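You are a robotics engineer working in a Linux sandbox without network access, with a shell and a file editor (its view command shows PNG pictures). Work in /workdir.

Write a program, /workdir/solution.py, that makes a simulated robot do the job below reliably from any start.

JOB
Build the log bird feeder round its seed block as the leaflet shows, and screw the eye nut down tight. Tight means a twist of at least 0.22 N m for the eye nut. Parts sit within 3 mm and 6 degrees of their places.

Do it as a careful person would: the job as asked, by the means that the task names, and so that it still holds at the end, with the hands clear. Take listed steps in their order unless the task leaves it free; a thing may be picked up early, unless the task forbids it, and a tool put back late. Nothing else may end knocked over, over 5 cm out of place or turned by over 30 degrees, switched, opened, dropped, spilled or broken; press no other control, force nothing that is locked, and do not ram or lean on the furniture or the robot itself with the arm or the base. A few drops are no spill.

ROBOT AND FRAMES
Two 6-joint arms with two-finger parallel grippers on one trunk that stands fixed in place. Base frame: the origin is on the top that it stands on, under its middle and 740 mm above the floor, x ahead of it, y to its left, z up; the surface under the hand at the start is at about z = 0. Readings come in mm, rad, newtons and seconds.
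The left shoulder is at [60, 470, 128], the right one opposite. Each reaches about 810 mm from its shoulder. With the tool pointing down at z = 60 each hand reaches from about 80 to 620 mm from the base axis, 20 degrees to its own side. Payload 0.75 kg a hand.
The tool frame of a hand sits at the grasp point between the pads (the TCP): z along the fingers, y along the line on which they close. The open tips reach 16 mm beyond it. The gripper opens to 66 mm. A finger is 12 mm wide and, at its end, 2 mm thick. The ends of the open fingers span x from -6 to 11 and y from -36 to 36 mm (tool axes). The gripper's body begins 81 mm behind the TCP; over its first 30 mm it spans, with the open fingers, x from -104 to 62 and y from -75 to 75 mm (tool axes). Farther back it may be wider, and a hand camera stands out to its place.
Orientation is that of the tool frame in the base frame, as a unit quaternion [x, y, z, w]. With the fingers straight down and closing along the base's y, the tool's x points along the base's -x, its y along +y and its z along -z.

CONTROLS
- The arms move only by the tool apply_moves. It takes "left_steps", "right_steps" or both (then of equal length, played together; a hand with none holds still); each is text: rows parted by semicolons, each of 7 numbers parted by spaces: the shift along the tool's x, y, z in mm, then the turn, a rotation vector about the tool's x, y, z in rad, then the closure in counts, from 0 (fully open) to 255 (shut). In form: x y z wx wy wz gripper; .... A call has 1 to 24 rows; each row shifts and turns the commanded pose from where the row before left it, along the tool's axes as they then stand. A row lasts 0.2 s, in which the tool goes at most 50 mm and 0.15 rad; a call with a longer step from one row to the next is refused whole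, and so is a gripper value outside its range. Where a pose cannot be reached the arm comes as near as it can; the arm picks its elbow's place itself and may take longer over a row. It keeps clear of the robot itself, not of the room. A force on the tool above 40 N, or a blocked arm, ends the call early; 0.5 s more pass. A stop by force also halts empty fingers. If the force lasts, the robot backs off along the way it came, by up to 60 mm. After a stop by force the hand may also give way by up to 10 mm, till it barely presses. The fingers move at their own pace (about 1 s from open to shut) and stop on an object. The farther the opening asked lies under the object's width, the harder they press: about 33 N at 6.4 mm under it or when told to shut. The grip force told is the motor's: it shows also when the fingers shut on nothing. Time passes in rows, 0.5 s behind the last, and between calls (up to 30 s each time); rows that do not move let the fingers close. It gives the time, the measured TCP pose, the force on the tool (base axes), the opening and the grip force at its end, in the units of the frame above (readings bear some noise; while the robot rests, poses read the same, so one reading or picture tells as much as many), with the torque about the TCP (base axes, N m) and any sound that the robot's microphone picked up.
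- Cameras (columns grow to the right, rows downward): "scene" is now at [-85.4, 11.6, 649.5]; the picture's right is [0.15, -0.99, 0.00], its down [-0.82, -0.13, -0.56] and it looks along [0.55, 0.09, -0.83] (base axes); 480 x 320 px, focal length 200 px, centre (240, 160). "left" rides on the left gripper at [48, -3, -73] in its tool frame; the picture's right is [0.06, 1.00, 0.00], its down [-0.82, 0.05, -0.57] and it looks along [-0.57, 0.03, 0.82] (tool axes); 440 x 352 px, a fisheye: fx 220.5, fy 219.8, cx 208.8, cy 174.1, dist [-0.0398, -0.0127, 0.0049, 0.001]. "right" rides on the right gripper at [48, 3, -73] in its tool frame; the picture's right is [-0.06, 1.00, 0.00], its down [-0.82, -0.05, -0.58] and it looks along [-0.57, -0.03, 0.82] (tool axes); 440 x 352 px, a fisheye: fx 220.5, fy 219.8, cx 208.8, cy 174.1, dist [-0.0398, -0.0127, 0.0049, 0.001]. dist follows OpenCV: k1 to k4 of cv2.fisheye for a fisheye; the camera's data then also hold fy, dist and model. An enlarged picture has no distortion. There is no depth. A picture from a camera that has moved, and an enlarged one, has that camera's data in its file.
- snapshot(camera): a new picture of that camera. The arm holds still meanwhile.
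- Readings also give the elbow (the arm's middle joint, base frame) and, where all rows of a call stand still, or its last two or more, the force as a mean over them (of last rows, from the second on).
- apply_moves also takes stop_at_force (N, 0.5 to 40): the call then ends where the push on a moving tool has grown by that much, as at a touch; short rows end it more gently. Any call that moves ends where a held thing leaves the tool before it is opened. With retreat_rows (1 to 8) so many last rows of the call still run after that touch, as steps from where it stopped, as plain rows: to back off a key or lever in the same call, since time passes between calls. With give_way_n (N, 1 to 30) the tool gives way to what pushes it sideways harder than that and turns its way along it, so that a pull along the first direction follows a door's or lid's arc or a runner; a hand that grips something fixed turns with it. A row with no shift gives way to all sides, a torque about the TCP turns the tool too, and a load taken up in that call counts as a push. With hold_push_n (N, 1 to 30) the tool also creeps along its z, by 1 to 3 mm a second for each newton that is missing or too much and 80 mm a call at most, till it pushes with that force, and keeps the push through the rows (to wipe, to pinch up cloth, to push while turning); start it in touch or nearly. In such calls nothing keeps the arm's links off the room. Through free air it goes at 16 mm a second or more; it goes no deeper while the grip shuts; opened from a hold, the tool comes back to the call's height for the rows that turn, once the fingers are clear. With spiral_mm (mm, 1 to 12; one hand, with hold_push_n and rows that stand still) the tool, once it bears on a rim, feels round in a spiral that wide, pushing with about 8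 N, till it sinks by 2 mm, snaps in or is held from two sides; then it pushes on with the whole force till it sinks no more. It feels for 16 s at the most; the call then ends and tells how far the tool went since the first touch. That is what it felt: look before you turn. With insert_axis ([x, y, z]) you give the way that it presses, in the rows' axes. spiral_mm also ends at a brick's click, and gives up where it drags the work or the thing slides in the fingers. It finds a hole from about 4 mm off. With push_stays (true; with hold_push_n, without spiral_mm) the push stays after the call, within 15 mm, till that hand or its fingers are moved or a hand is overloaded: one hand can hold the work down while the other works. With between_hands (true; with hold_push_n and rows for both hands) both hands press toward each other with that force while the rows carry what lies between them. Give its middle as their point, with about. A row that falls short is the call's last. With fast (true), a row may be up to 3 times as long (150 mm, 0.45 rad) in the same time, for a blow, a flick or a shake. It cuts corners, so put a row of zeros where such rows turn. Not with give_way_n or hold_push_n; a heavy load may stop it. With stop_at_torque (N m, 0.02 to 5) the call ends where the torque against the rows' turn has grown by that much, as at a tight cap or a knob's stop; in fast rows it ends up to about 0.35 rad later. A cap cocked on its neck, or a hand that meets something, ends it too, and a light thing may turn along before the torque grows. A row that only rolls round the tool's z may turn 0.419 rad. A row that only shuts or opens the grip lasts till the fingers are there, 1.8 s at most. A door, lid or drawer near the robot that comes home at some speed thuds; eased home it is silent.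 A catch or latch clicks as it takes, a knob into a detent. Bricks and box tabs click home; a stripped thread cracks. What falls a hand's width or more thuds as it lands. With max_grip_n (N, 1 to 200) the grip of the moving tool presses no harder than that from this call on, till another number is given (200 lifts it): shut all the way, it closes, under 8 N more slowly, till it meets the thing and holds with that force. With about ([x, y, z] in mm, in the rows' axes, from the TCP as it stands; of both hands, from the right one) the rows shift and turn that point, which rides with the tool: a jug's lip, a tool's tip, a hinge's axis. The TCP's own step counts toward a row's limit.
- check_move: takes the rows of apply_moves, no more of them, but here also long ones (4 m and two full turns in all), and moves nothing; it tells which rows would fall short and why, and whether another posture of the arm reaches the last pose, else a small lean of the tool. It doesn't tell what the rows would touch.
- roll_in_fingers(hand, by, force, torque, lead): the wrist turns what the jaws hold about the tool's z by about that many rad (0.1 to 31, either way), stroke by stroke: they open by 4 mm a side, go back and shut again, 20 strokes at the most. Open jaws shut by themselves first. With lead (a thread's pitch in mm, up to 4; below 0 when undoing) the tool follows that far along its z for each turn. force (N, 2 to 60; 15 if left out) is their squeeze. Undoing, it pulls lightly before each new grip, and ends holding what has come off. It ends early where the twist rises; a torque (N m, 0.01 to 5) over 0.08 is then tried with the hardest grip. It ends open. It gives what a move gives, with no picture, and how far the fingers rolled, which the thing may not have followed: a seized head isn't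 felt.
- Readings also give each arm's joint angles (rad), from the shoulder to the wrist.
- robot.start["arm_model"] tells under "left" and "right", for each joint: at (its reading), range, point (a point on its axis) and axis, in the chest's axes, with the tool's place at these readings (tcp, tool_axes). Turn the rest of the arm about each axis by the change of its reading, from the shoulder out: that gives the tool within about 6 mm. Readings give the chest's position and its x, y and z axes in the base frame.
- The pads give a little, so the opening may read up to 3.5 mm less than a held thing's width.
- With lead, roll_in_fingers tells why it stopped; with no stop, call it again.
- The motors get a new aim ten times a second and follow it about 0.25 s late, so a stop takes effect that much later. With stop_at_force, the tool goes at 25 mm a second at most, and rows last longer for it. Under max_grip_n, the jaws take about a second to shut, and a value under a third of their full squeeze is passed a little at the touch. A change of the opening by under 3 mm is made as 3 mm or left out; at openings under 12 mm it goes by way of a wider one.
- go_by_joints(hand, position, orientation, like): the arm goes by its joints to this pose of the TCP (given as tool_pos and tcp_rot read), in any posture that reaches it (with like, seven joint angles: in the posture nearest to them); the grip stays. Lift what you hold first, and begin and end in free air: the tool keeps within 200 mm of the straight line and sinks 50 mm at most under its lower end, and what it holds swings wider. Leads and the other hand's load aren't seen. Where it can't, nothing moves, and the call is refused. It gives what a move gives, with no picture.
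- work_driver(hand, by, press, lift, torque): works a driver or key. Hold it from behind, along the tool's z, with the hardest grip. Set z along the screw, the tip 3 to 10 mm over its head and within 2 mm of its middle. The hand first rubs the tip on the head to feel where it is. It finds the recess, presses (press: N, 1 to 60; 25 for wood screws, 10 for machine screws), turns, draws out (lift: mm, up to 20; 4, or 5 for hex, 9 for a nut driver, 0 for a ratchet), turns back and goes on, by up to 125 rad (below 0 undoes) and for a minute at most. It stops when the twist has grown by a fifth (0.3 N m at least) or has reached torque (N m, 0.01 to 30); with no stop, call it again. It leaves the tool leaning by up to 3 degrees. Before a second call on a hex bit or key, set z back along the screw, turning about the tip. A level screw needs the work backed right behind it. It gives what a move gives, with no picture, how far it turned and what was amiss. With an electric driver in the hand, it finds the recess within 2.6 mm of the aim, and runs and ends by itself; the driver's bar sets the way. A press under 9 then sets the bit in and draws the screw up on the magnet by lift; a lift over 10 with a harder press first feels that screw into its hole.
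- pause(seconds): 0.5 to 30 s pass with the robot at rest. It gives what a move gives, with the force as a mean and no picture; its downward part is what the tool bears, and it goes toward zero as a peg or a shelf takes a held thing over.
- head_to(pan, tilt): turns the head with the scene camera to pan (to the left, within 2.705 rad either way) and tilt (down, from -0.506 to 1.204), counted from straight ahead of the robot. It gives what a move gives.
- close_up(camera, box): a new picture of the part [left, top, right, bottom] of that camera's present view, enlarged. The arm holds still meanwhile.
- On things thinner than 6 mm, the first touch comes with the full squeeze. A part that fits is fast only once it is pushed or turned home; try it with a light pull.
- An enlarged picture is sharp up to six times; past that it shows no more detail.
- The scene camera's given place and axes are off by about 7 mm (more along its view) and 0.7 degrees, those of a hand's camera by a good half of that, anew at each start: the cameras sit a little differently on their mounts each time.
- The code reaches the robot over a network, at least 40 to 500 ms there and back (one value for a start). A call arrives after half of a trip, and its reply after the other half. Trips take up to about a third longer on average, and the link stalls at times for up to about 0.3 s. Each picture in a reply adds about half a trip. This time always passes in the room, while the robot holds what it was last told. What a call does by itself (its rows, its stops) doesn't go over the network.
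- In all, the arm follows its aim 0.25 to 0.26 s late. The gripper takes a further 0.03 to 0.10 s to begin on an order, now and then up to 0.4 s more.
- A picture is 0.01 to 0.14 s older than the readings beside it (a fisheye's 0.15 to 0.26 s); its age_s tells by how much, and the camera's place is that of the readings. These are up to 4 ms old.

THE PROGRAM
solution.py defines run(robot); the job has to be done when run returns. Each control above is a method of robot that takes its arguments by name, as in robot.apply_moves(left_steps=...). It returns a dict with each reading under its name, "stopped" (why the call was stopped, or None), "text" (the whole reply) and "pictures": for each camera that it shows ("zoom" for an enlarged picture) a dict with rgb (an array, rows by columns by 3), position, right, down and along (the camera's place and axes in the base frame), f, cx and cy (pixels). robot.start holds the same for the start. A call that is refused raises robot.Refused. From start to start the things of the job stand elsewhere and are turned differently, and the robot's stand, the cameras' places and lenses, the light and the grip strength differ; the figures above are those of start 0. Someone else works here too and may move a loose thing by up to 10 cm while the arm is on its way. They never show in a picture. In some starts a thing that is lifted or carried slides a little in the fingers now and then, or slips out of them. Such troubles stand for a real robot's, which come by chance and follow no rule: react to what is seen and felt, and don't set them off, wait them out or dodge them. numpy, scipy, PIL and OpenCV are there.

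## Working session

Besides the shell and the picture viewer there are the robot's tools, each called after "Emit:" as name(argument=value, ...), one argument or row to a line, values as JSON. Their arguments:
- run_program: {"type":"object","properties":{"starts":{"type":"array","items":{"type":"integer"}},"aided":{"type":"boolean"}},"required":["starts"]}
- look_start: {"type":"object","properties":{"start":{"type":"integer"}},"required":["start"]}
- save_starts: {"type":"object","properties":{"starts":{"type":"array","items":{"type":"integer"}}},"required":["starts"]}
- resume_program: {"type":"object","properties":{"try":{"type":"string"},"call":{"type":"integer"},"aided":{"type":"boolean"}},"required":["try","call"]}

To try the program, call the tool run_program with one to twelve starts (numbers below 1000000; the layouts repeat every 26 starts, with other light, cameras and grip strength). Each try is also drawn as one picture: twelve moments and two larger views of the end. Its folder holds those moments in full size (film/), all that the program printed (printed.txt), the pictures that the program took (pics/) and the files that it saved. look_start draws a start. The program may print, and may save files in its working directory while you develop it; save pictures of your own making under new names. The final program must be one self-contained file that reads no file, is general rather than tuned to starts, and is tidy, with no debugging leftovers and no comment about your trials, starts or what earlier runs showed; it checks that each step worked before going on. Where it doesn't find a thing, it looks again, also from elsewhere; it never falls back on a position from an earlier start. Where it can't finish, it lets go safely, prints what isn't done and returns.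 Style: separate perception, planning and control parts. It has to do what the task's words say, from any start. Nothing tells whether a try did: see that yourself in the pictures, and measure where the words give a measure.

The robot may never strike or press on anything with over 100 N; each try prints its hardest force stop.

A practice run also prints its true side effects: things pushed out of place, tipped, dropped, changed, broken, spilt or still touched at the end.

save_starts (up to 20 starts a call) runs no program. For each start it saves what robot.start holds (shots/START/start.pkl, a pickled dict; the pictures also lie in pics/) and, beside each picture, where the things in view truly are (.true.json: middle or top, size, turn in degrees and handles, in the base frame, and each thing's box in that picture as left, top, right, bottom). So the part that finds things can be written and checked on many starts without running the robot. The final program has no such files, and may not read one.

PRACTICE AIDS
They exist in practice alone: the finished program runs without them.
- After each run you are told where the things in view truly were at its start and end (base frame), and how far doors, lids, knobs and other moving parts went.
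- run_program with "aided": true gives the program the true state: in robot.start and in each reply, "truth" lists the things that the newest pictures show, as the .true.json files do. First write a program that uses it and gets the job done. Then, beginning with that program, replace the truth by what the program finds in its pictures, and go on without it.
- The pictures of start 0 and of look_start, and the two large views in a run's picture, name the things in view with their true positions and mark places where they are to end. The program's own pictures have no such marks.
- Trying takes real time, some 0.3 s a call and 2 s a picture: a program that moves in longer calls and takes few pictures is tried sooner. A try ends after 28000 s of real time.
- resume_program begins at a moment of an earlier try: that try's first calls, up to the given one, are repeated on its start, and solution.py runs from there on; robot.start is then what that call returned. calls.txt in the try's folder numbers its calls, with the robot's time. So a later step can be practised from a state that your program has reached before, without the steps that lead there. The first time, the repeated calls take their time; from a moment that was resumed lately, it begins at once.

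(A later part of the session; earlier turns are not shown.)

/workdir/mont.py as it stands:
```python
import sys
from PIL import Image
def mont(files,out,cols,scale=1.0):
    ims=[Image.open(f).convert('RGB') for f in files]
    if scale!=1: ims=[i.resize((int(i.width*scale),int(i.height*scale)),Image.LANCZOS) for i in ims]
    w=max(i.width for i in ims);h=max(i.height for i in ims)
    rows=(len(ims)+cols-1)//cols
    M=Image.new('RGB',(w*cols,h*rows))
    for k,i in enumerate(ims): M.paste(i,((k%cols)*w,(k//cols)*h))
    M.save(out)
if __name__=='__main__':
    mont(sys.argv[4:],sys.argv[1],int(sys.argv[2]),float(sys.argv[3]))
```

```bash
cd /workdir && cat src/c_vision.py src/f_kinematics.py
```

```text
# ======================================================================================
# Perception: pictures, and fitting shapes to them
# ======================================================================================

# Each material's colour as log(red / green), log(blue / green), log(green): mean and spread.
COLOURS = {
    WOOD: ((0.28, -0.42, 5.05), (0.11, 0.14, 0.35)), BOARD: ((0.35, -0.35, 4.55), (0.08, 0.09, 0.35)),
    RED: ((0.70, -0.12, 4.10), (0.16, 0.09, 0.50)), COPPER: ((0.58, -0.35, 4.30), (0.12, 0.12, 0.45)),
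    SEED: ((0.15, -0.45, 4.80), (0.08, 0.16, 0.45)), ROOFING: ((-0.30, -0.24, 4.55), (0.07, 0.06, 0.45)),
    STEEL: ((0.02, -0.03, 4.90), (0.09, 0.09, 0.45)), TRAY: ((-0.11, 0.05, 4.90), (0.06, 0.06, 0.50)),
    MAT: ((-0.18, -0.14, 4.80), (0.06, 0.06, 0.40)), PAPER: ((0.02, -0.03, 5.30), (0.06, 0.06, 0.25)),
    BLACK: ((0.02, -0.02, 3.70), (0.08, 0.08, 0.45))}
LOOK_ALIKES = {(WOOD, BOARD): 0.6, (WOOD, SEED): 0.7, (BOARD, COPPER): 0.3, (RED, COPPER): 0.3, (ROOFING, MAT): 0.3,
               (STEEL, PAPER): 0.8, (STEEL, TRAY): 0.3, (STEEL, BLACK): 0.5, (BOARD, SEED): 0.3}


def colour_tables():
    """For each of 64 ** 3 colours: the chance of each material, and how well each would explain it."""
    red, green, blue = np.log(np.mgrid[:64, :64, :64].reshape(3, -1) * 4 + 8.0).astype(np.float32)
    feature = np.column_stack([red - green, blue - green, green])
    chance = np.full((len(feature), ANY + 1), 0.3, np.float32)
    for material, (mean, spread) in COLOURS.items():
        chance[:, material] = (1 + np.sum(((feature - mean) / spread) ** 2, axis=1) / 6) ** -4.5 / np.prod(spread)
    chance /= chance.sum(axis=1, keepdims=True)
    alike = np.eye(ANY + 1, dtype=np.float32)
    for (a, b), value in LOOK_ALIKES.items():
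        alike[a, b] = alike[b, a] = value
    alike[ANY, :] = 0.3
    alike[:, ANY] = 0.7
    return chance, chance @ alike


CHANCE, LIKENESS = colour_tables()


def information(shift_sigma, turn_sigma):
    """The weight of a belief about a pose that is good to so many mm and degrees."""
    sigma = np.concatenate([np.broadcast_to(shift_sigma, 3), np.broadcast_to(turn_sigma, 3) * DEG])
    return np.diag(1 / sigma ** 2)


class Body:
    """A rigid thing whose pose is kept relative to a parent body, or to the robot's base."""

    def __init__(self, local, shape=None, parent=None):
        self.local, self.shape, self.parent = local, shape, parent

    @property
    def pose(self):
        return self.local if self.parent is None else self.parent.pose @ self.local

    @pose.setter
    def pose(self, value):
        self.local = value if self.parent is None else inverse(self.parent.pose) @ value

    @property
    def position(self):
        return self.pose[:3, 3]

    def attach(self, parent):
        where = self.pose
        self.parent = parent
        self.pose = where

    def rides_on(self, other):
        return self is other or (self.parent is not None and self.parent.rides_on(other))


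def given_pose(picture):
    axes = axes_from(picture['along'], picture['right'])
    return pose(picture['position'], axes)


class View(Body):
    """A picture with its lens. As a body it has x to the right, y down and z ahead."""

    def __init__(self, picture, local, parent=None):
        super().__init__(local, parent=parent)
        self.rgb = picture['rgb'].astype(np.float32)
        self.size = np.array(self.rgb.shape[1::-1])
        self.focal = np.array([picture['f'], picture.get('fy', picture['f'])])
        self.centre = np.array([picture['cx'], picture['cy']]) - 0.5
        self.distortion = picture.get('dist')
        self.smooth = cv2.GaussianBlur(self.rgb, (0, 0), 0.7)
        self.colour = (self.smooth.astype(np.int32) // 4) @ (4096, 64, 1)

    def _radius(self, angle):
        return angle * np.polyval([*self.distortion[::-1], 1], angle ** 2)

    def project(self, points):
        """Pixels of points given in the base frame."""
        local = carry(inverse(self.pose), points)
        if self.distortion is None:
            return self.centre + self.focal * local[..., :2] / np.maximum(local[..., 2:], 1e-3)
        off = np.maximum(np.linalg.norm(local[..., :2], axis=-1, keepdims=True), 1e-9)
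        angle = np.minimum(np.arctan2(off, local[..., 2:]), 1.5)
        return self.centre + self.focal * local[..., :2] / off * self._radius(angle)

    def rays(self, pixels):
        """Unit directions, in the base frame, in which these pixels look."""
        flat = (np.asarray(pixels, float) - self.centre) / self.focal
        depth = np.ones_like(flat[..., :1])
        if self.distortion is not None:
            radius = np.maximum(np.linalg.norm(flat, axis=-1, keepdims=True), 1e-9)
            table = np.linspace(0, 1.5, 300)
            angle = np.interp(radius, self._radius(table), table)
            flat, depth = flat / radius * np.sin(angle), np.cos(angle)
        return unit(np.concatenate([flat, depth], axis=-1) @ self.pose[:3, :3].T)

    def on_level(self, pixels, height):
        """Where the rays of these pixels meet a level plane."""
        rays = self.rays(pixels)
        return self.position + rays * (height - self.position[2]) / np.minimum(rays[..., 2:], -1e-3)

    def shows(self, pixels, border=3):
        inside = np.all((pixels >= border) & (pixels <= self.size - 1 - border), axis=-1)
        if self.distortion is not None:
            inside &= np.linalg.norm((pixels - self.centre) / self.focal, axis=-1) < 0.97
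        return inside

    def sample(self, image, pixels):
        """Values of an image of this view's size at a 2-D array of pixels."""
        return cv2.remap(image, pixels.astype(np.float32), None, cv2.INTER_LINEAR, borderMode=cv2.BORDER_REPLICATE)

    def likeness(self, pixels, materials):
        """How much the pixels look like these materials, from 0 to 1."""
        at = np.clip(pixels + 0.5, 0, self.size - 1).astype(int)
        return LIKENESS[self.colour[at[..., 1], at[..., 0]], materials]


def first_hit(bodies, eye, rays):
    """The multiple of each ray at which it first meets one of the bodies, and the material."""
    nearest, material = np.full(len(rays), np.inf), np.full(len(rays), ANY)
    for body in bodies:
        into = inverse(body.pose)
        reach, stuff = body.shape.entry(carry(into, eye), rays @ into[:3, :3].T)
        closer = reach < nearest
        nearest[closer], material[closer] = reach[closer], stuff[closer]
    return nearest, material


class Trace:
    """The edges of some bodies that a view should show, and what it shows across them."""

    STEP = 0.5
    SIDE = 2.0

    def __init__(self, view, bodies, blockers, thin=1):
        self.view, self.bodies = view, bodies
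        eye = view.position
        owner, local, points, tangents, lengths, rims, materials, outward = ([] for _ in range(8))
        for k, body in enumerate(bodies):
            where, shape = body.pose, body.shape
            index, rim = shape.outline(carry(inverse(where), eye))
            owner.append(np.full(len(index), k))
            local.append(shape.points[index])
            points.append(carry(where, shape.points[index]))
            tangents.append(shape.tangents[index] @ where[:3, :3].T)
            outward.append((shape.normals[0][index] + shape.normals[1][index]) @ where[:3, :3].T)
            lengths.append(shape.lengths[index])
            materials.append(shape.materials[index])
            rims.append(rim)
        owner, local, points, tangents, lengths, rims, materials, outward = (
            np.concatenate(a) for a in (owner, local, points, tangents, lengths, rims, materials, outward))
        pixels = view.project(points)
        along = (view.project(points + 0.1 * tangents) - pixels) * 10
        across = unit(along[:, ::-1] * (1, -1))
        across *= np.where(np.sum(across * (view.project(points + 0.1 * outward) - pixels), axis=1) < 0, -1, 1)[:, None]
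        span = np.linalg.norm(along, axis=1) * lengths
        keep = np.flatnonzero(view.shows(pixels) & (span > 0.2))[::thin]
        rays = points[keep] + 0.15 * outward[keep] - eye
        keep = keep[first_hit(blockers, eye, rays)[0] > 1 - 0.8 / np.linalg.norm(rays, axis=1)]
        self.owner, self.local, self.rim, self.materials = owner[keep], local[keep], rims[keep], materials[keep]
        self.pixels, self.across, self.span = pixels[keep], across[keep], np.minimum(span[keep], 8.0) * thin
        sides = view.rays(self.pixels + self.SIDE * np.array([-1, 1])[:, None, None] * self.across).reshape(-1, 3)
        self.inside, self.outside = first_hit(blockers, eye, sides)[1].reshape(2, -1)
        self.inside = np.where(self.rim, self.materials, self.inside)

    def colour_fit(self, pixels, side):
        """How well the colours on both sides suit edges at these pixels (... x samples x 2)."""
        inner = self.view.likeness(pixels - side * self.across, self.inside)
        beyond = pixels + side * self.across
        outer = self.view.likeness(beyond, self.outside)
        other = 1 - self.view.likeness(beyond, self.inside)
        return inner * np.where(self.inside == self.outside, outer, np.maximum(outer, 0.8 * other) * (0.6 + 0.4 * other))

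    def score(self, moves, side=2.0):
        """How well the colours suit the outline after each of these motions of the bodies."""
        use = (self.inside != self.outside) * self.span
        moved = np.einsum('mij,nj->mni', moves[:, :3, :3], self.points()) + moves[:, None, :3, 3]
        pixels = self.view.project(moved)
        return np.where(self.view.shows(pixels), self.colour_fit(pixels, side), 0.3) @ use / max(use.sum(), 1)

    def scan(self, reach):
        """Read the picture across each sample, so many pixels to both sides."""
        self.offsets = np.arange(-reach - 1, reach + 1.01, self.STEP)
        line = self.pixels + self.offsets[:, None, None] * self.across
        self.suits = 0.1 + 0.9 * np.minimum(self.colour_fit(line, self.SIDE).T / 0.4, 1)
        self.strength = self._edge_strength(line.transpose(1, 0, 2))
        return self

    def _edge_strength(self, line):
        """How sharply the colour changes at each offset across each edge sample."""
        along = (self.across[:, ::-1] * (1, -1) * np.maximum(self.span, 2.5)[:, None])[:, None]
        colour = np.mean([self.view.sample(self.view.smooth, line + t * along) for t in (-0.4, -0.13, 0.13, 0.4)], axis=0)
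        change = np.gradient(colour, self.STEP, axis=1)
        grey = change.mean(axis=2, keepdims=True)
        level = np.sqrt(colour.mean(axis=(1, 2)) + 10)[:, None]
        return np.sqrt(grey[..., 0] ** 2 + 2 * np.sum((change - grey) ** 2, axis=2)) / level

    def points(self):
        points = np.empty_like(self.local)
        for k, body in enumerate(self.bodies):
            points[self.owner == k] = carry(body.pose, self.local[self.owner == k])
        return points

    def match(self, points, slack):
        """For each sample, how far off the best nearby edge of the picture is, and its weight."""
        now = np.sum((self.view.project(points) - self.pixels) * self.across, axis=1)
        left, mid, right = self.strength[:, :-2], self.strength[:, 1:-1], self.strength[:, 2:]
        peak = (mid > left) & (mid >= right)
        place = self.offsets[1:-1] + self.STEP * np.where(peak, (right - left) / (2 * (2 * mid - left - right) + 1e-9), 0)
        error = place - now[:, None]
        merit = (peak * self.suits[:, 1:-1] * mid ** 2 / (mid ** 2 + 0.3 ** 2) * np.minimum(mid, 3) ** 0.3
                 * np.exp(-0.5 * (error / slack) ** 2))
        best = np.arange(len(points)), merit.argmax(axis=1)
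        return error[best], np.minimum(merit[best], 1)

    def gradients(self, points):
        """How far each sample moves across its edge, in pixels per mm along the base axes."""
        pixels = self.view.project(points)
        return np.column_stack([np.sum((self.view.project(points + 0.01 * axis) - pixels) * self.across, axis=1)
                                for axis in np.eye(3)]) * 100


class Fit:
    """Moves the free bodies (things, hands, cameras) until the shapes lie on the pictures' edges.

    free maps each such body to the information of the belief that it is where it now is.
    """

    EDGE_NOISE = 2.0

    def __init__(self, views, bodies, free, blockers=()):
        self.views, self.bodies, self.free = views, list(bodies), free
        self.blockers = [*self.bodies, *(b for b in blockers if b not in self.bodies)]
        self.belief = {body: body.local for body in free}
        self.traces, self.covariance = [], None

    def run(self, slacks=(4.0, 2.0, 1.0)):
        for slack in slacks:
            self.traces = [Trace(view, self.bodies, self.blockers) for view in self.views]
            self.traces = [trace.scan(2.5 * slack) for trace in self.traces if len(trace.local)]
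            for tighter in (1.0, 1.0, 0.8, 0.6):
                self._step(slack * tighter)
        return self

    def _step(self, slack):
        size = 6 * len(self.free)
        normal, gradient = np.zeros((size, size)), np.zeros(size)
        for k, (body, weight) in enumerate(self.free.items()):
            part = slice(6 * k, 6 * k + 6)
            believed = self.belief[body] if body.parent is None else body.parent.pose @ self.belief[body]
            normal[part, part] += weight
            gradient[part] += weight @ offset(believed, body.pose)
        for trace in self.traces:
            points = trace.points()
            error, merit = trace.match(points, slack)
            slope = trace.gradients(points)
            jacobian = np.zeros((len(points), size))
            for k, body in enumerate(self.free):
                sign = np.array([b.rides_on(body) for b in trace.bodies], float)[trace.owner] - trace.view.rides_on(body)
                jacobian[:, 6 * k:6 * k + 6] = sign[:, None] * np.hstack([slope, np.cross(points - body.position, slope)])
            weight = merit * trace.span / 4 / (self.EDGE_NOISE * max(1, slack / 2)) ** 2
            normal += jacobian.T @ (jacobian * weight[:, None])
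            gradient += jacobian.T @ (weight * error)
        self.covariance = np.linalg.inv(normal)
        steps = (self.covariance @ gradient).reshape(-1, 6)
        for body, step in zip(self.free, steps):
            body.pose = nudge(body.pose, step)

    def support(self, body):
        """The share of a body's outline that lies on edges, and its visible length in pixels."""
        good = total = 0.0
        for trace in self.traces:
            mine = (trace.owner == trace.bodies.index(body)) & trace.rim
            merit = trace.match(trace.points(), 1.2)[1]
            good += np.sum((merit * trace.span)[mine])
            total += np.sum(trace.span[mine])
        return good / max(total, 1), total

    def spread(self, body):
        """The standard deviations of a free body's twist."""
        k = 6 * list(self.free).index(body)
        return np.sqrt(np.diag(self.covariance)[k:k + 6])


def swing_into_place(views, mover, pivot, bodies, blockers, degrees):
    """Turn the mover, which carries the cameras, about a pivot until the colours suit the bodies best."""
    look = views[0].pose[:3, :3]
    for step, side in ((degrees / 5, 3.0), (degrees / 15, 2.0)):
        turns = np.array(list(itertools.product(range(-5, 6), range(-5, 6), (-3, 0, 3)))) * step * DEG @ look.T
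        moves = np.array([shift(*pivot) @ pose(axes=rotation(t)) @ shift(*-pivot) for t in turns])
        traces = [Trace(view, bodies, blockers, thin=3) for view in views]
        score = sum(trace.score(moves, side) * trace.span.sum() for trace in traces)
        mover.pose = inverse(moves[np.argmax(score)]) @ mover.pose


# ======================================================================================
# Planning: the arm
# ======================================================================================

def about(axis, angles):
    """Rotation matrices about base axis 0, 1 or 2, for an array of angles."""
    a, b = (axis + 1) % 3, (axis + 2) % 3
    out = np.zeros((*np.shape(angles), 3, 3))
    out[..., axis, axis] = 1
    out[..., a, a] = out[..., b, b] = np.cos(angles)
    out[..., b, a] = np.sin(angles)
    out[..., a, b] = -np.sin(angles)
    return out


class Linkage:
    """One arm's links. Its joints: waist, shoulder, elbow, forearm roll, wrist pitch, wrist roll."""

    REAL = [0, 1, 3, 4, 5, 6]
    UPPER = np.array([60.0, 0.0, 300.0])
    FOREARM = 300.0
    HAND = 199.7

    def __init__(self, model, chest):
        self.shoulder = np.add(model['point'][1], chest)
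        self.mirror = np.sign(model['axis'][0][2])
        self.signs = np.array([self.mirror, 1, 1, self.mirror, 1, self.mirror])
        self.low, self.high = np.array(model['range'])[self.REAL].T

    def frames(self, joints):
        """Elbow, wrist, tool pose and joint axes, for an array of postures."""
        q = np.asarray(joints, float) * self.signs
        waist = about(2, q[..., 0])
        upper = waist @ about(1, q[..., 1])
        fore = upper @ about(1, q[..., 2]) @ about(2, q[..., 3])
        hand = fore @ about(1, q[..., 4]) @ about(2, q[..., 5])
        elbow = self.shoulder + upper @ self.UPPER
        wrist = elbow + fore[..., 2] * self.FOREARM
        tool = np.zeros((*q.shape[:-1], 4, 4))
        tool[..., :3, :3], tool[..., :3, 3], tool[..., 3, 3] = hand, wrist + hand[..., 2] * self.HAND, 1
        axes = np.stack([waist[..., 2], waist[..., 1], waist[..., 1], fore[..., 2], fore[..., 1], hand[..., 2]], axis=-2)
        return elbow, wrist, tool, axes * self.signs[:, None]

    def tool(self, joints):
        return self.frames(joints)[2]

    def jacobian(self, joints):
        """The tool's twist for a unit turn of each joint, as columns."""
        elbow, wrist, tool, axes = self.frames(joints)
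        pivots = np.array([self.shoulder, self.shoulder, elbow, wrist, wrist, wrist])
        return np.vstack([np.cross(axes, tool[:3, 3] - pivots).T, axes.T])

    def postures(self, tools, flipped=False):
        """Joint angles for an array of tool poses, and how far the wrist is from the shoulder."""
        wrist = tools[..., :3, 3] - tools[..., :3, 2] * self.HAND - self.shoulder
        stretch = np.linalg.norm(wrist, axis=-1)
        upper, lean = np.linalg.norm(self.UPPER), np.arctan2(self.UPPER[0], self.UPPER[2])
        bend = np.arccos(np.clip((stretch ** 2 - upper ** 2 - self.FOREARM ** 2) / (2 * upper * self.FOREARM), -1, 1))
        waist = np.arctan2(wrist[..., 1], wrist[..., 0])
        shoulder = (np.arctan2(np.hypot(wrist[..., 0], wrist[..., 1]), wrist[..., 2]) - lean
                    - np.arctan2(self.FOREARM * np.sin(bend), upper + self.FOREARM * np.cos(bend)))
        elbow = bend + lean
        rest = np.swapaxes(about(2, waist) @ about(1, shoulder + elbow), -1, -2) @ tools[..., :3, :3]
        side = -1 if flipped else 1
        joints = [waist, shoulder, elbow, np.arctan2(side * rest[..., 1, 2], side * rest[..., 0, 2]),
                  side * np.arccos(np.clip(rest[..., 2, 2], -1, 1)), np.arctan2(side * rest[..., 2, 1], -side * rest[..., 2, 0])]
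        return np.stack(joints, axis=-1) * self.signs, stretch
```

```bash
cd /workdir && cat dev.py dimfit.py t3.py t5.py exp/simple.py exp/e1.py build.py; ls runs/009_start1/pics | head -80
```

```text
"""development loader: exec the src modules into one namespace"""
import glob,os,json,pickle,sys,time
_src=''.join(open(f).read() for f in sorted(glob.glob('/workdir/src/*.py')))
open('/tmp/all_src.py','w').write(_src)
exec(compile(_src,'/tmp/all_src.py','exec'))
np.set_printoptions(precision=2,suppress=True,linewidth=220)
def load_pic(path):
    d=json.load(open(path.replace('.png','.json')))
    d={k:(np.array(v) if isinstance(v,list) else v) for k,v in d.items()}
    d['rgb']=cv2.imread(path)[:,:,::-1].copy()
    return d
def grid(ims,cols,out='/workdir/m.png'):
    h=max(i.shape[0] for i in ims);w=max(i.shape[1] for i in ims)
    M=np.zeros((h*((len(ims)+cols-1)//cols),w*cols,3),np.uint8)
    for k,i in enumerate(ims): M[k//cols*h:k//cols*h+i.shape[0],k%cols*w:k%cols*w+i.shape[1]]=i
    cv2.imwrite(out,M)
def overlay(view,bodies,blockers=(),S=2,crop=None):
    im=cv2.resize(view.rgb[:,:,::-1].clip(0,255).astype(np.uint8),None,fx=S,fy=S,interpolation=cv2.INTER_CUBIC)
    tr=Trace(view,list(bodies),[*bodies,*[b for b in blockers if b not in bodies]])
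    if len(tr.local):
        tr.scan(3)
        e,m=tr.match(tr.points(),1.2)
        for p,a,s,mm in zip(tr.pixels,tr.across,tr.span,m):
            t=a[::-1]*(1,-1)*s*0.25
            c=(255,255,0) if mm>0.4 else (255,0,255)
            cv2.line(im,tuple((((p-t+.5)*S-.5)*16).astype(int)),tuple((((p+t+.5)*S-.5)*16).astype(int)),c,1,cv2.LINE_AA,4)
    if crop is not None: im=im[int(crop[1]*S):int(crop[3]*S),int(crop[0]*S):int(crop[2]*S)]
    return im
def P6(p): return np.r_[p[:3,3],Rotation.from_matrix(p[:3,:3]).as_euler('ZYX',degrees=True)]
from dev import *
BUILD={k:globals()[k+'_shape'] for k in 'log gable floor seed roof collar nut rack tray leaflet palm'.split()}
BUILD.update({'tip%d'%s:(lambda s=s:fingertip_shape(s)) for s in (1,-1)});BUILD.update({'root%d'%s:(lambda s=s:finger_root_shape(s)) for s in (1,-1)})
BUILD['table']=lambda:Shape([Solid(block((-100,-560,-20),(720,620,0)),MAT)],step=60.)
SH={k:f() for k,f in BUILD.items()}
def mk(k,T,parent=None):
    b=Body(T,SH[k],parent);b.kind=k;return b
def at(k,x,y,z,yaw): return mk(k,shift(x,y,z)@turn(Z,yaw))
def fingers(hand,opening):
    return [mk('tip%d'%s,shift(y=s*opening/2),hand) for s in (1,-1)],[mk('root%d'%s,shift(y=s*opening/2),hand) for s in (1,-1)]+[mk('palm',np.eye(4),hand)]
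def dimstep(groups,free,names,slack,belief,sig=3.0):
    """groups: (view,bodies,blockers). One joint Gauss-Newton step over the free bodies and DIM[names]"""
    kinds={b.kind for g in groups for b in g[1]};der={}
    Shape._sample_skin,keep=(lambda *a:None),Shape._sample_skin
    for n in names:
        DIM[n]+=0.02
        for k in kinds:
            s=BUILD[k]();o=SH[k]
            if s.corners.shape==o.corners.shape and np.allclose(s.corners,o.corners) and s.points.shape==o.points.shape and np.allclose(s.points,o.points): continue
            f=lambda s:np.hstack([s.points,20*(s.normals[0]+s.normals[1])])
            d,i=cKDTree(f(s)).query(f(o));D=s.points[i]-o.points;D-=o.tangents*np.sum(D*o.tangents,1)[:,None];D[np.linalg.norm(D,axis=1)>0.1]=0
            der[n,k]=D/0.02
        DIM[n]-=0.02
    Shape._sample_skin=keep
    trees={k:cKDTree(SH[k].points) for k in kinds}
    fl=list(free);N=6*len(fl)+len(names);A=np.zeros((N,N));g=np.zeros(N);res=[]
    for k,b in enumerate(fl):
        p=slice(6*k,6*k+6);A[p,p]+=free[b];g[p]+=free[b]@offset(belief[b] if b.parent is None else b.parent.pose@belief[b],b.pose)
    for j in range(len(names)): A[6*len(fl)+j,6*len(fl)+j]+=1/sig**2
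    for v,B,bl in groups:
        tr=Trace(v,B,B+bl)
        if not len(tr.local): continue
        tr.scan(2.5*slack);P=tr.points();e,m=tr.match(P,slack);sl=tr.gradients(P);J=np.zeros((len(P),N))
        for k,b in enumerate(fl):
            sg=np.array([x.rides_on(b) for x in B],float)[tr.owner]-v.rides_on(b)
            if sg.any(): J[:,6*k:6*k+6]=sg[:,None]*np.hstack([sl,np.cross(P-b.position,sl)])
        for o,b in enumerate(B):
            w=tr.owner==o
            if not w.any(): continue
            i=trees[b.kind].query(tr.local[w])[1]
            for j,n in enumerate(names):
                if (n,b.kind) in der: J[w,6*len(fl)+j]=np.sum(der[n,b.kind][i]@b.pose[:3,:3].T*sl[w],1)
        w=m*tr.span/16;c=np.flatnonzero(np.abs(J).sum(0));A[np.ix_(c,c)]+=J[:,c].T@(J[:,c]*w[:,None]);g[c]+=J[:,c].T@(w*e);res.append(np.sum(m*tr.span*tr.rim)/max(1,np.sum(tr.span*tr.rim)))
    C=np.linalg.inv(A);x=C@g
    for k,b in enumerate(fl): b.pose=nudge(b.pose,x[6*k:6*k+6])
    for j,n in enumerate(names): DIM[n]+=x[6*len(fl)+j]
    for k in BUILD:
        if k in kinds or k.startswith('root'): SH[k]=BUILD[k]()
    for v,B,bl in groups:
        for b in B+bl: b.shape=SH[b.kind]
    return np.array(res),dict(zip(names,np.sqrt(np.diag(C))[6*len(fl):]))
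from dev import *
sh={k:globals()[k+'_shape']() for k in 'log gable floor seed roof collar nut'.split()}
def truth(s):
    T={}
    for c in ['scene','left','right']:
        for t in json.load(open(f'shots/{s}/pics/000_{c}.true.json'))['things']: T[(t['name'],tuple(t['centre']))]=t
    return list(T.values())
def bodies(things):
    B=[]
    for t in things:
        k={'feeder floor':'floor','notched log':'log','gable':'gable','seed block':'seed','feeder roof':'roof','copper collar':'collar'}.get(t['name'])
        if k is None or t['tilt']>10: continue
        s=sh[k];b=Body(shift(*t['centre'])@turn(Z,t['yaw']+(90 if k=='roof' else 0))@shift(*(-(s.low+s.high)/2)),s);b.kind=k;B.append(b)
    return B
if __name__=='__main__':
  names='WOOD BOARD RED COPPER SEED ROOFING STEEL TRAY MAT'.split()
  rows=[]
  for s in range(26):
    d=pickle.load(open(f'shots/{s}/start.pkl','rb'));pic=d['pictures']['scene'];B=bodies(truth(s))
    v=View(pic,given_pose(pic));best=None
    f=Fit([v],B,{v:information(5,.7)}).run((3,2,1))
    uv=np.stack(np.meshgrid(np.arange(480),np.arange(320)),-1).reshape(-1,2)
    _,m=first_hit(B,v.position,v.rays(uv));m=m.reshape(320,480)
    P=v.on_level(uv,0).reshape(320,480,3)
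    fl=B[0].position
    m[(m==ANY)&(abs(P[...,0]-680)<40)&(abs(P[...,1]+100)<250)]=MAT
    g=[b for b in B if b.kind=='gable'][-1].position
    m[(m==ANY)&(abs(P[...,0]-g[0]-100)<40)&(abs(P[...,1]-g[1]-110)<50)]=TRAY
    L=np.log(v.rgb+6);ch=np.stack([L[...,0]-L[...,1],L[...,2]-L[...,1],L[...,1]],-1)
    row=[]
    for k in range(9):
        e=cv2.erode((m==k).astype(np.uint8),np.ones((2,2)))>0
        e&=v.rgb.max(2)>75
        row.append(np.median(ch[e],0) if e.sum()>3 else [np.nan]*3)
    rows.append(row)
  rows=np.array(rows)
  for k,n in enumerate(names): print(n,np.nanmedian(rows[:,k],0),np.nanstd(rows[:,k],0),'rel mat',np.nanmedian(rows[:,k]-rows[:,8],0),np.nanstd(rows[:,k]-rows[:,8],0))
  print(rows[:,8].T);print(rows[:,0].T)
from dimfit import *
def scene1():
    B=[at('floor',447,13,0,99),at('seed',591,172,48.5,0),at('gable',458,150,26,1),at('gable',458,194,26,1),at('roof',457,368,82,94),at('collar',590,262,11,0),at('nut',588,342,11,91),at('rack',510,-260,0,0),at('tray',506,293,0,1)]
    B[4].local=B[4].local@turn(X,-3)
    return B+[at('log',x,y,26,90) for x in (422,466,510,554,598) for y in (-184,-336)]
def handeye(s,h):
    L=[l for l in pickle.load(open(f'runs/011_start{s}/data.pkl','rb')) if l['h']==h and l['g']<230]
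    m=np.mean([inverse(l['T'])@given_pose(l['fish']) for l in L],0);cam=Body(pose(m[:3,3],axes_from(m[:3,2],m[:3,0])))
    g=[(View(l['zoom'],np.eye(4),cam),*fingers(None,l['open'])) for l in L];bel={cam:cam.local}
    for sl in (16,12,8,5,3,2,1,1): r,_=dimstep(g,{cam:information(3,.4)},[],sl,bel)
    print(s,h,r,offset(cam.local,bel[cam])*[1,1,1,57,57,57]);return cam.local
if __name__=='__main__':
  B=scene1();table=at('table',0,0,0,0);groups=[];recs=[];heads=[]
  for s in (1,27):
    sc,log,start=pickle.load(open(f'runs/010_start{s}/data.pkl','rb'))
    head=Body(given_pose(sc[0]));V=[View(p,np.eye(4),head) for p in sc];heads.append(head)
    swing_into_place(V,head,head.position,B,B+[table],2)
    Fit(V,B,{head:information(7,.7)},[table]).run((4,2,1))
    print('head',offset(head.pose,given_pose(sc[0]))*[1,1,1,57,57,57])
    groups+=[(v,B,[table]) for v in V]
    he={h:handeye(s,h) for h in ('left','right')}
    err={h:np.zeros(6) for h in he};t=time.time()
    for l in log:
        hand=Body(nudge(l['T'],err[l['h']]));v=View(l['pic'],he[l['h']],hand);tips,rest=fingers(hand,66);bl=tips+rest+[table]
        if not l['tag'].startswith('step'): swing_into_place([v],hand,hand.position-150*hand.pose[:3,2],B,B+bl,6)
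        f=Fit([v],B,{hand:information(10,3)},bl).run((6,3,1.5,1) if l['tag'][0]!='s' else (3,1))
        err[l['h']]=offset(hand.pose,l['T']);sup=np.array([f.support(b) for b in B]);sup=sup[:,0]@sup[:,1]/sup[:,1].sum()
        if l['tag'][0]!='s':
            print(l['h'],l['T'][:3,3],err[l['h']]*[1,1,1,57,57,57],round(sup,2));groups.append((v,B,bl))
        recs.append(dict(l,pic=None,true=hand.pose,s=s,sup=sup))
    print(time.time()-t)
  pickle.dump(recs,open('recs.pkl','wb'))
  pickle.dump((groups,B,heads,table),open('groups.pkl','wb'))
  grid([overlay(*groups[k],S=1.3) for k in (0,1,5,17,22,27)],3)
import pickle
np.set_printoptions(precision=2,suppress=True,linewidth=200)
class SArm:
    def __init__(s,robot,h):
        s.r=robot;s.h=h;s.link=Linkage(robot.start['arm_model'][h],robot.start['chest position']);s.upd(robot.start);s.cmd=s.T.copy();s.g=0
    def upd(s,d):
        s.d=d;s.T=pose(d[s.h+'_tool_pos'],Rotation.from_quat(d[s.h+'_tcp_rot']).as_matrix());s.q=np.array(d[s.h+'_joint angles'])[Linkage.REAL]
    def rows(s,poses,**k):
        rows=[]
        for p in poses:
            e=inverse(s.cmd)@p;rows.append(' '.join('%.4f'%v for v in [*e[:3,3],*rotvec(e)])+' %d'%s.g);s.cmd=p
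        for i in range(0,len(rows),24): d=s.r.apply_moves(**{s.h+'_steps':';'.join(rows[i:i+24])},**k)
        s.upd(d)
        if d['stopped']: print('STOPPED',d['stopped'])
        return d
    def go(s,T):
        q0=s.link.postures(s.cmd)[0];q1,st=s.link.postures(T)
        if st>604: print('too far',st);return
        n=1
        while True:
            P=s.link.tool(np.linspace(q0,q1,n+1));g=np.array([apart(a,b) for a,b in zip(P,P[1:])])
            if g[:,0].max()<40 and g[:,1].max()<8: break
            n+=1
        return s.rows(P[1:])
def tool_at(p,tilt,az,roll=0):
    return shift(*p)@turn(Z,az)@turn(Y,180-tilt)@turn(Z,roll)
def run(robot):
    L=SArm(robot,'left');R=SArm(robot,'right');log=[]
    def rec(A,tag,zoom=False):
        d=robot.close_up(camera=A.h,box=[120,30,300,210]) if zoom else robot.snapshot(camera=A.h)
        log.append(dict(h=A.h,tag=tag,cmd=A.cmd.copy(),T=A.T.copy(),q=A.q.copy(),F=A.d[A.h+'_contact_force'],M=A.d[A.h+'_torque'],t=A.d['t'],pic=list(d['pictures'].values())[0],keys=list(d)))
    L.go(tool_at([340,520,280],0,0));R.go(tool_at([340,-480,280],0,0))
    sc=[robot.close_up(camera='scene',box=b)['pictures']['zoom'] for b in ([120,100,255,190],[200,100,335,190],[280,100,415,190])]
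    rnd=np.random.default_rng(1)
    for A,s in ((R,-1),(L,1)):
        for k in range(14):
            y=s*[380,330,300,250,200,150,140,130,150,200,260,300,250,320][k]
            p=[rnd.uniform(430,560),y+10,rnd.uniform(130,200) if s>0 else rnd.uniform(90,170)]
            if abs(y)<210: p[2]+=30
            az=heading(p-A.link.shoulder)+rnd.uniform(-40,40)
            A.go(tool_at(p,rnd.uniform(15,35),az,rnd.uniform(-30,30)));rec(A,'far')
        T=tool_at([440,s*100+10,130],30,-s*70)
        A.go(T);rec(A,'base',True)
        for ax in range(3):
            for v in (1,1,1,2,2,-1,-1,-1,-2,-2,-2,-2,4):
                A.rows([shift(*np.eye(3)[ax]*v)@A.cmd]);rec(A,f'step{ax} {v}',True)
        print(robot.check_move(**{A.h+'_steps':'0 0 100 0 0 0 0;0 0 300 0 0 0 0'})['text'])
        A.go(tool_at([340,s*480,280],0,0))
    pickle.dump((sc,log,robot.start),open('data.pkl','wb'))
"""build.py [test_file]: concatenate src (and a test file that overrides run) into solution.py"""
import glob,sys
src=''.join(open(f).read() for f in sorted(glob.glob('/workdir/src/*.py')))
for f in sys.argv[1:]: src+='\n\n'+open(f).read()
open('/workdir/solution.py','w').write(src.rstrip()+'\n')
compile(src,'solution.py','exec')
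000_left.json
000_left.png
000_right.json
000_right.png
000_scene.json
000_scene.png
005_right.json
005_right.png
006_zoom.json
006_zoom.png
007_zoom.json
007_zoom.png
009_right.json
009_right.png
010_zoom.json
010_zoom.png
011_zoom.json
011_zoom.png
015_right.json
015_right.png
016_zoom.json
016_zoom.png
017_zoom.json
017_zoom.png
019_right.json
019_right.png
021_zoom.json
021_zoom.png
026_left.json
026_left.png
027_zoom.json
027_zoom.png
029_left.json
029_left.png
030_zoom.json
030_zoom.png
034_left.json
034_left.png
035_zoom.json
035_zoom.png
036_zoom.json
036_zoom.png
037_zoom.json
037_zoom.png
041_left.json
041_left.png
042_zoom.json
042_zoom.png
043_zoom.json
043_zoom.png
```

View /workdir/m.png

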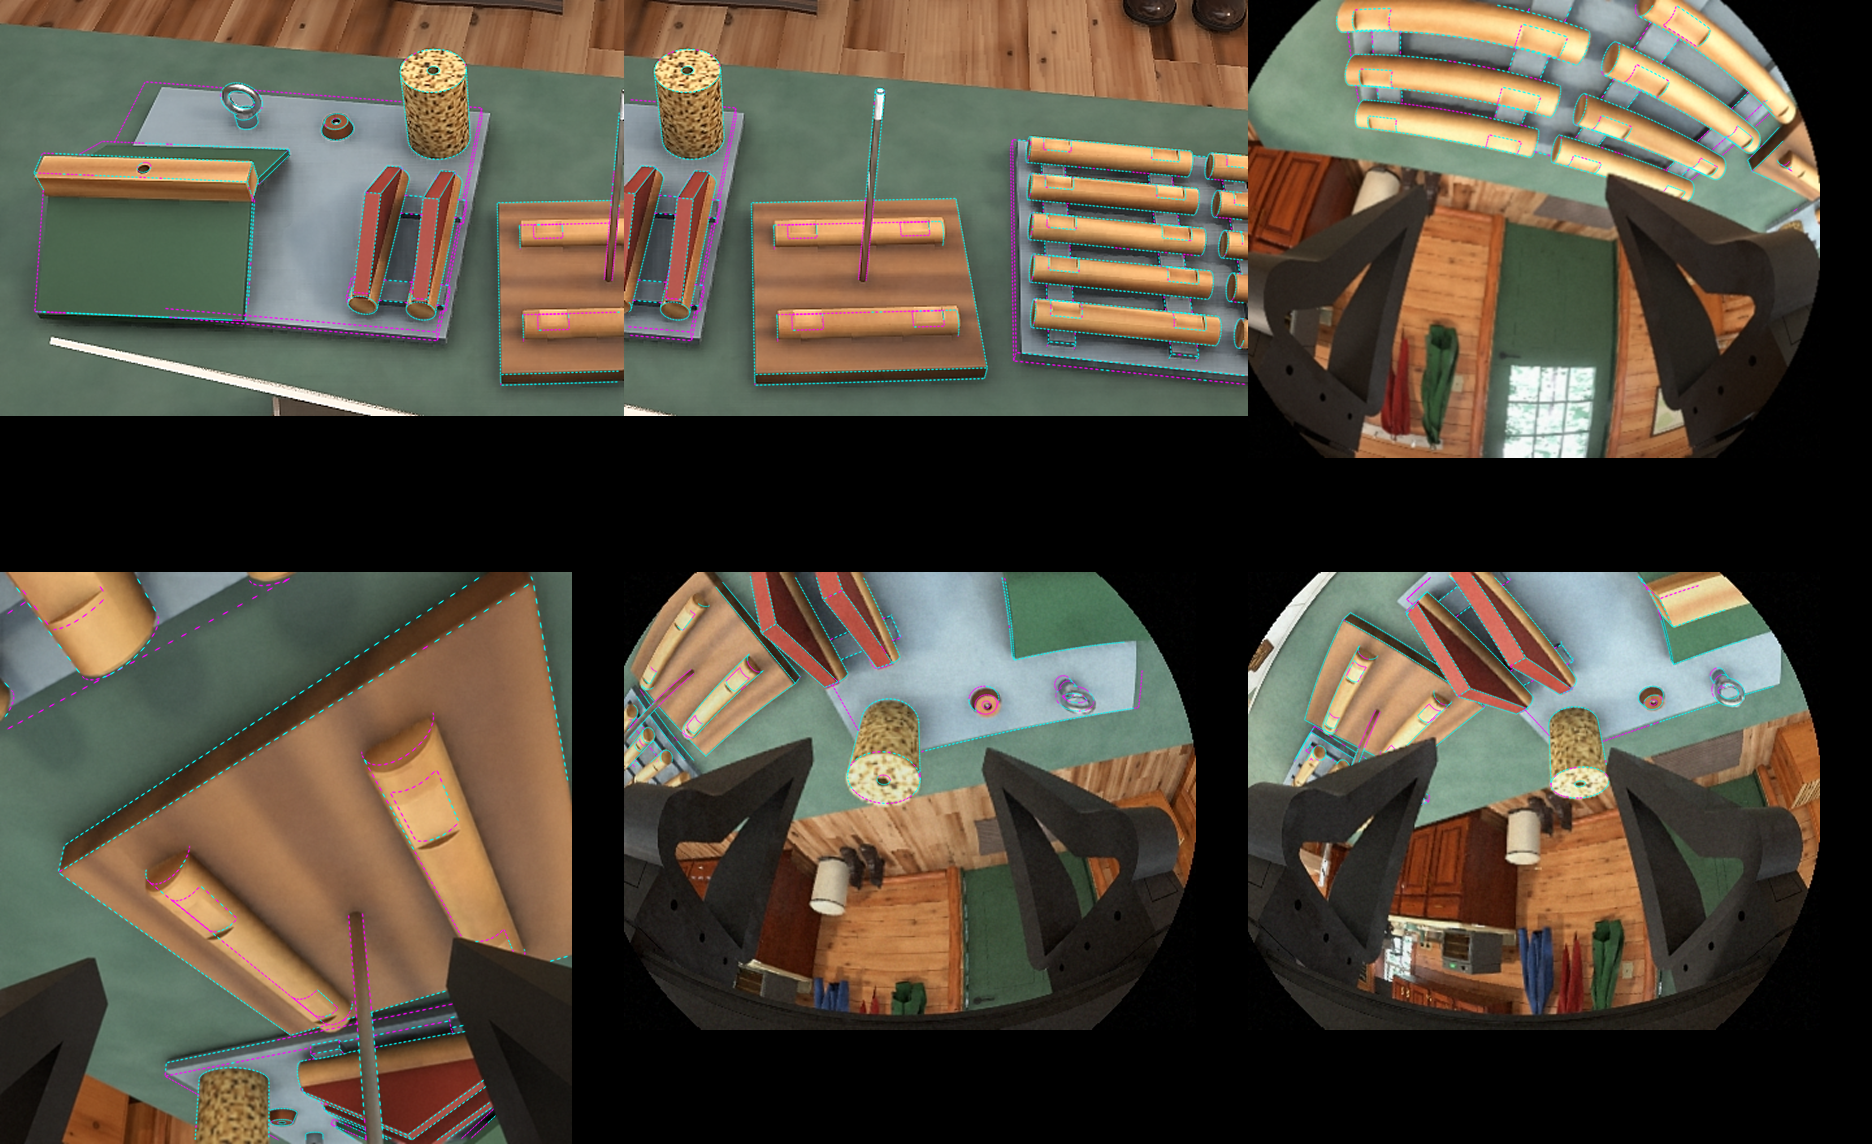

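```bash
cd /workdir && python3 mont.py m0.png 4 1.0 runs/009_start1/pics/*_zoom.png && ls runs/009_start1/pics/*_zoom.png
```

```text
runs/009_start1/pics/006_zoom.png
runs/009_start1/pics/007_zoom.png
runs/009_start1/pics/010_zoom.png
runs/009_start1/pics/011_zoom.png
runs/009_start1/pics/016_zoom.png
runs/009_start1/pics/017_zoom.png
runs/009_start1/pics/021_zoom.png
runs/009_start1/pics/027_zoom.png
runs/009_start1/pics/030_zoom.png
runs/009_start1/pics/035_zoom.png
runs/009_start1/pics/036_zoom.png
runs/009_start1/pics/037_zoom.png
runs/009_start1/pics/042_zoom.png
runs/009_start1/pics/043_zoom.png
```

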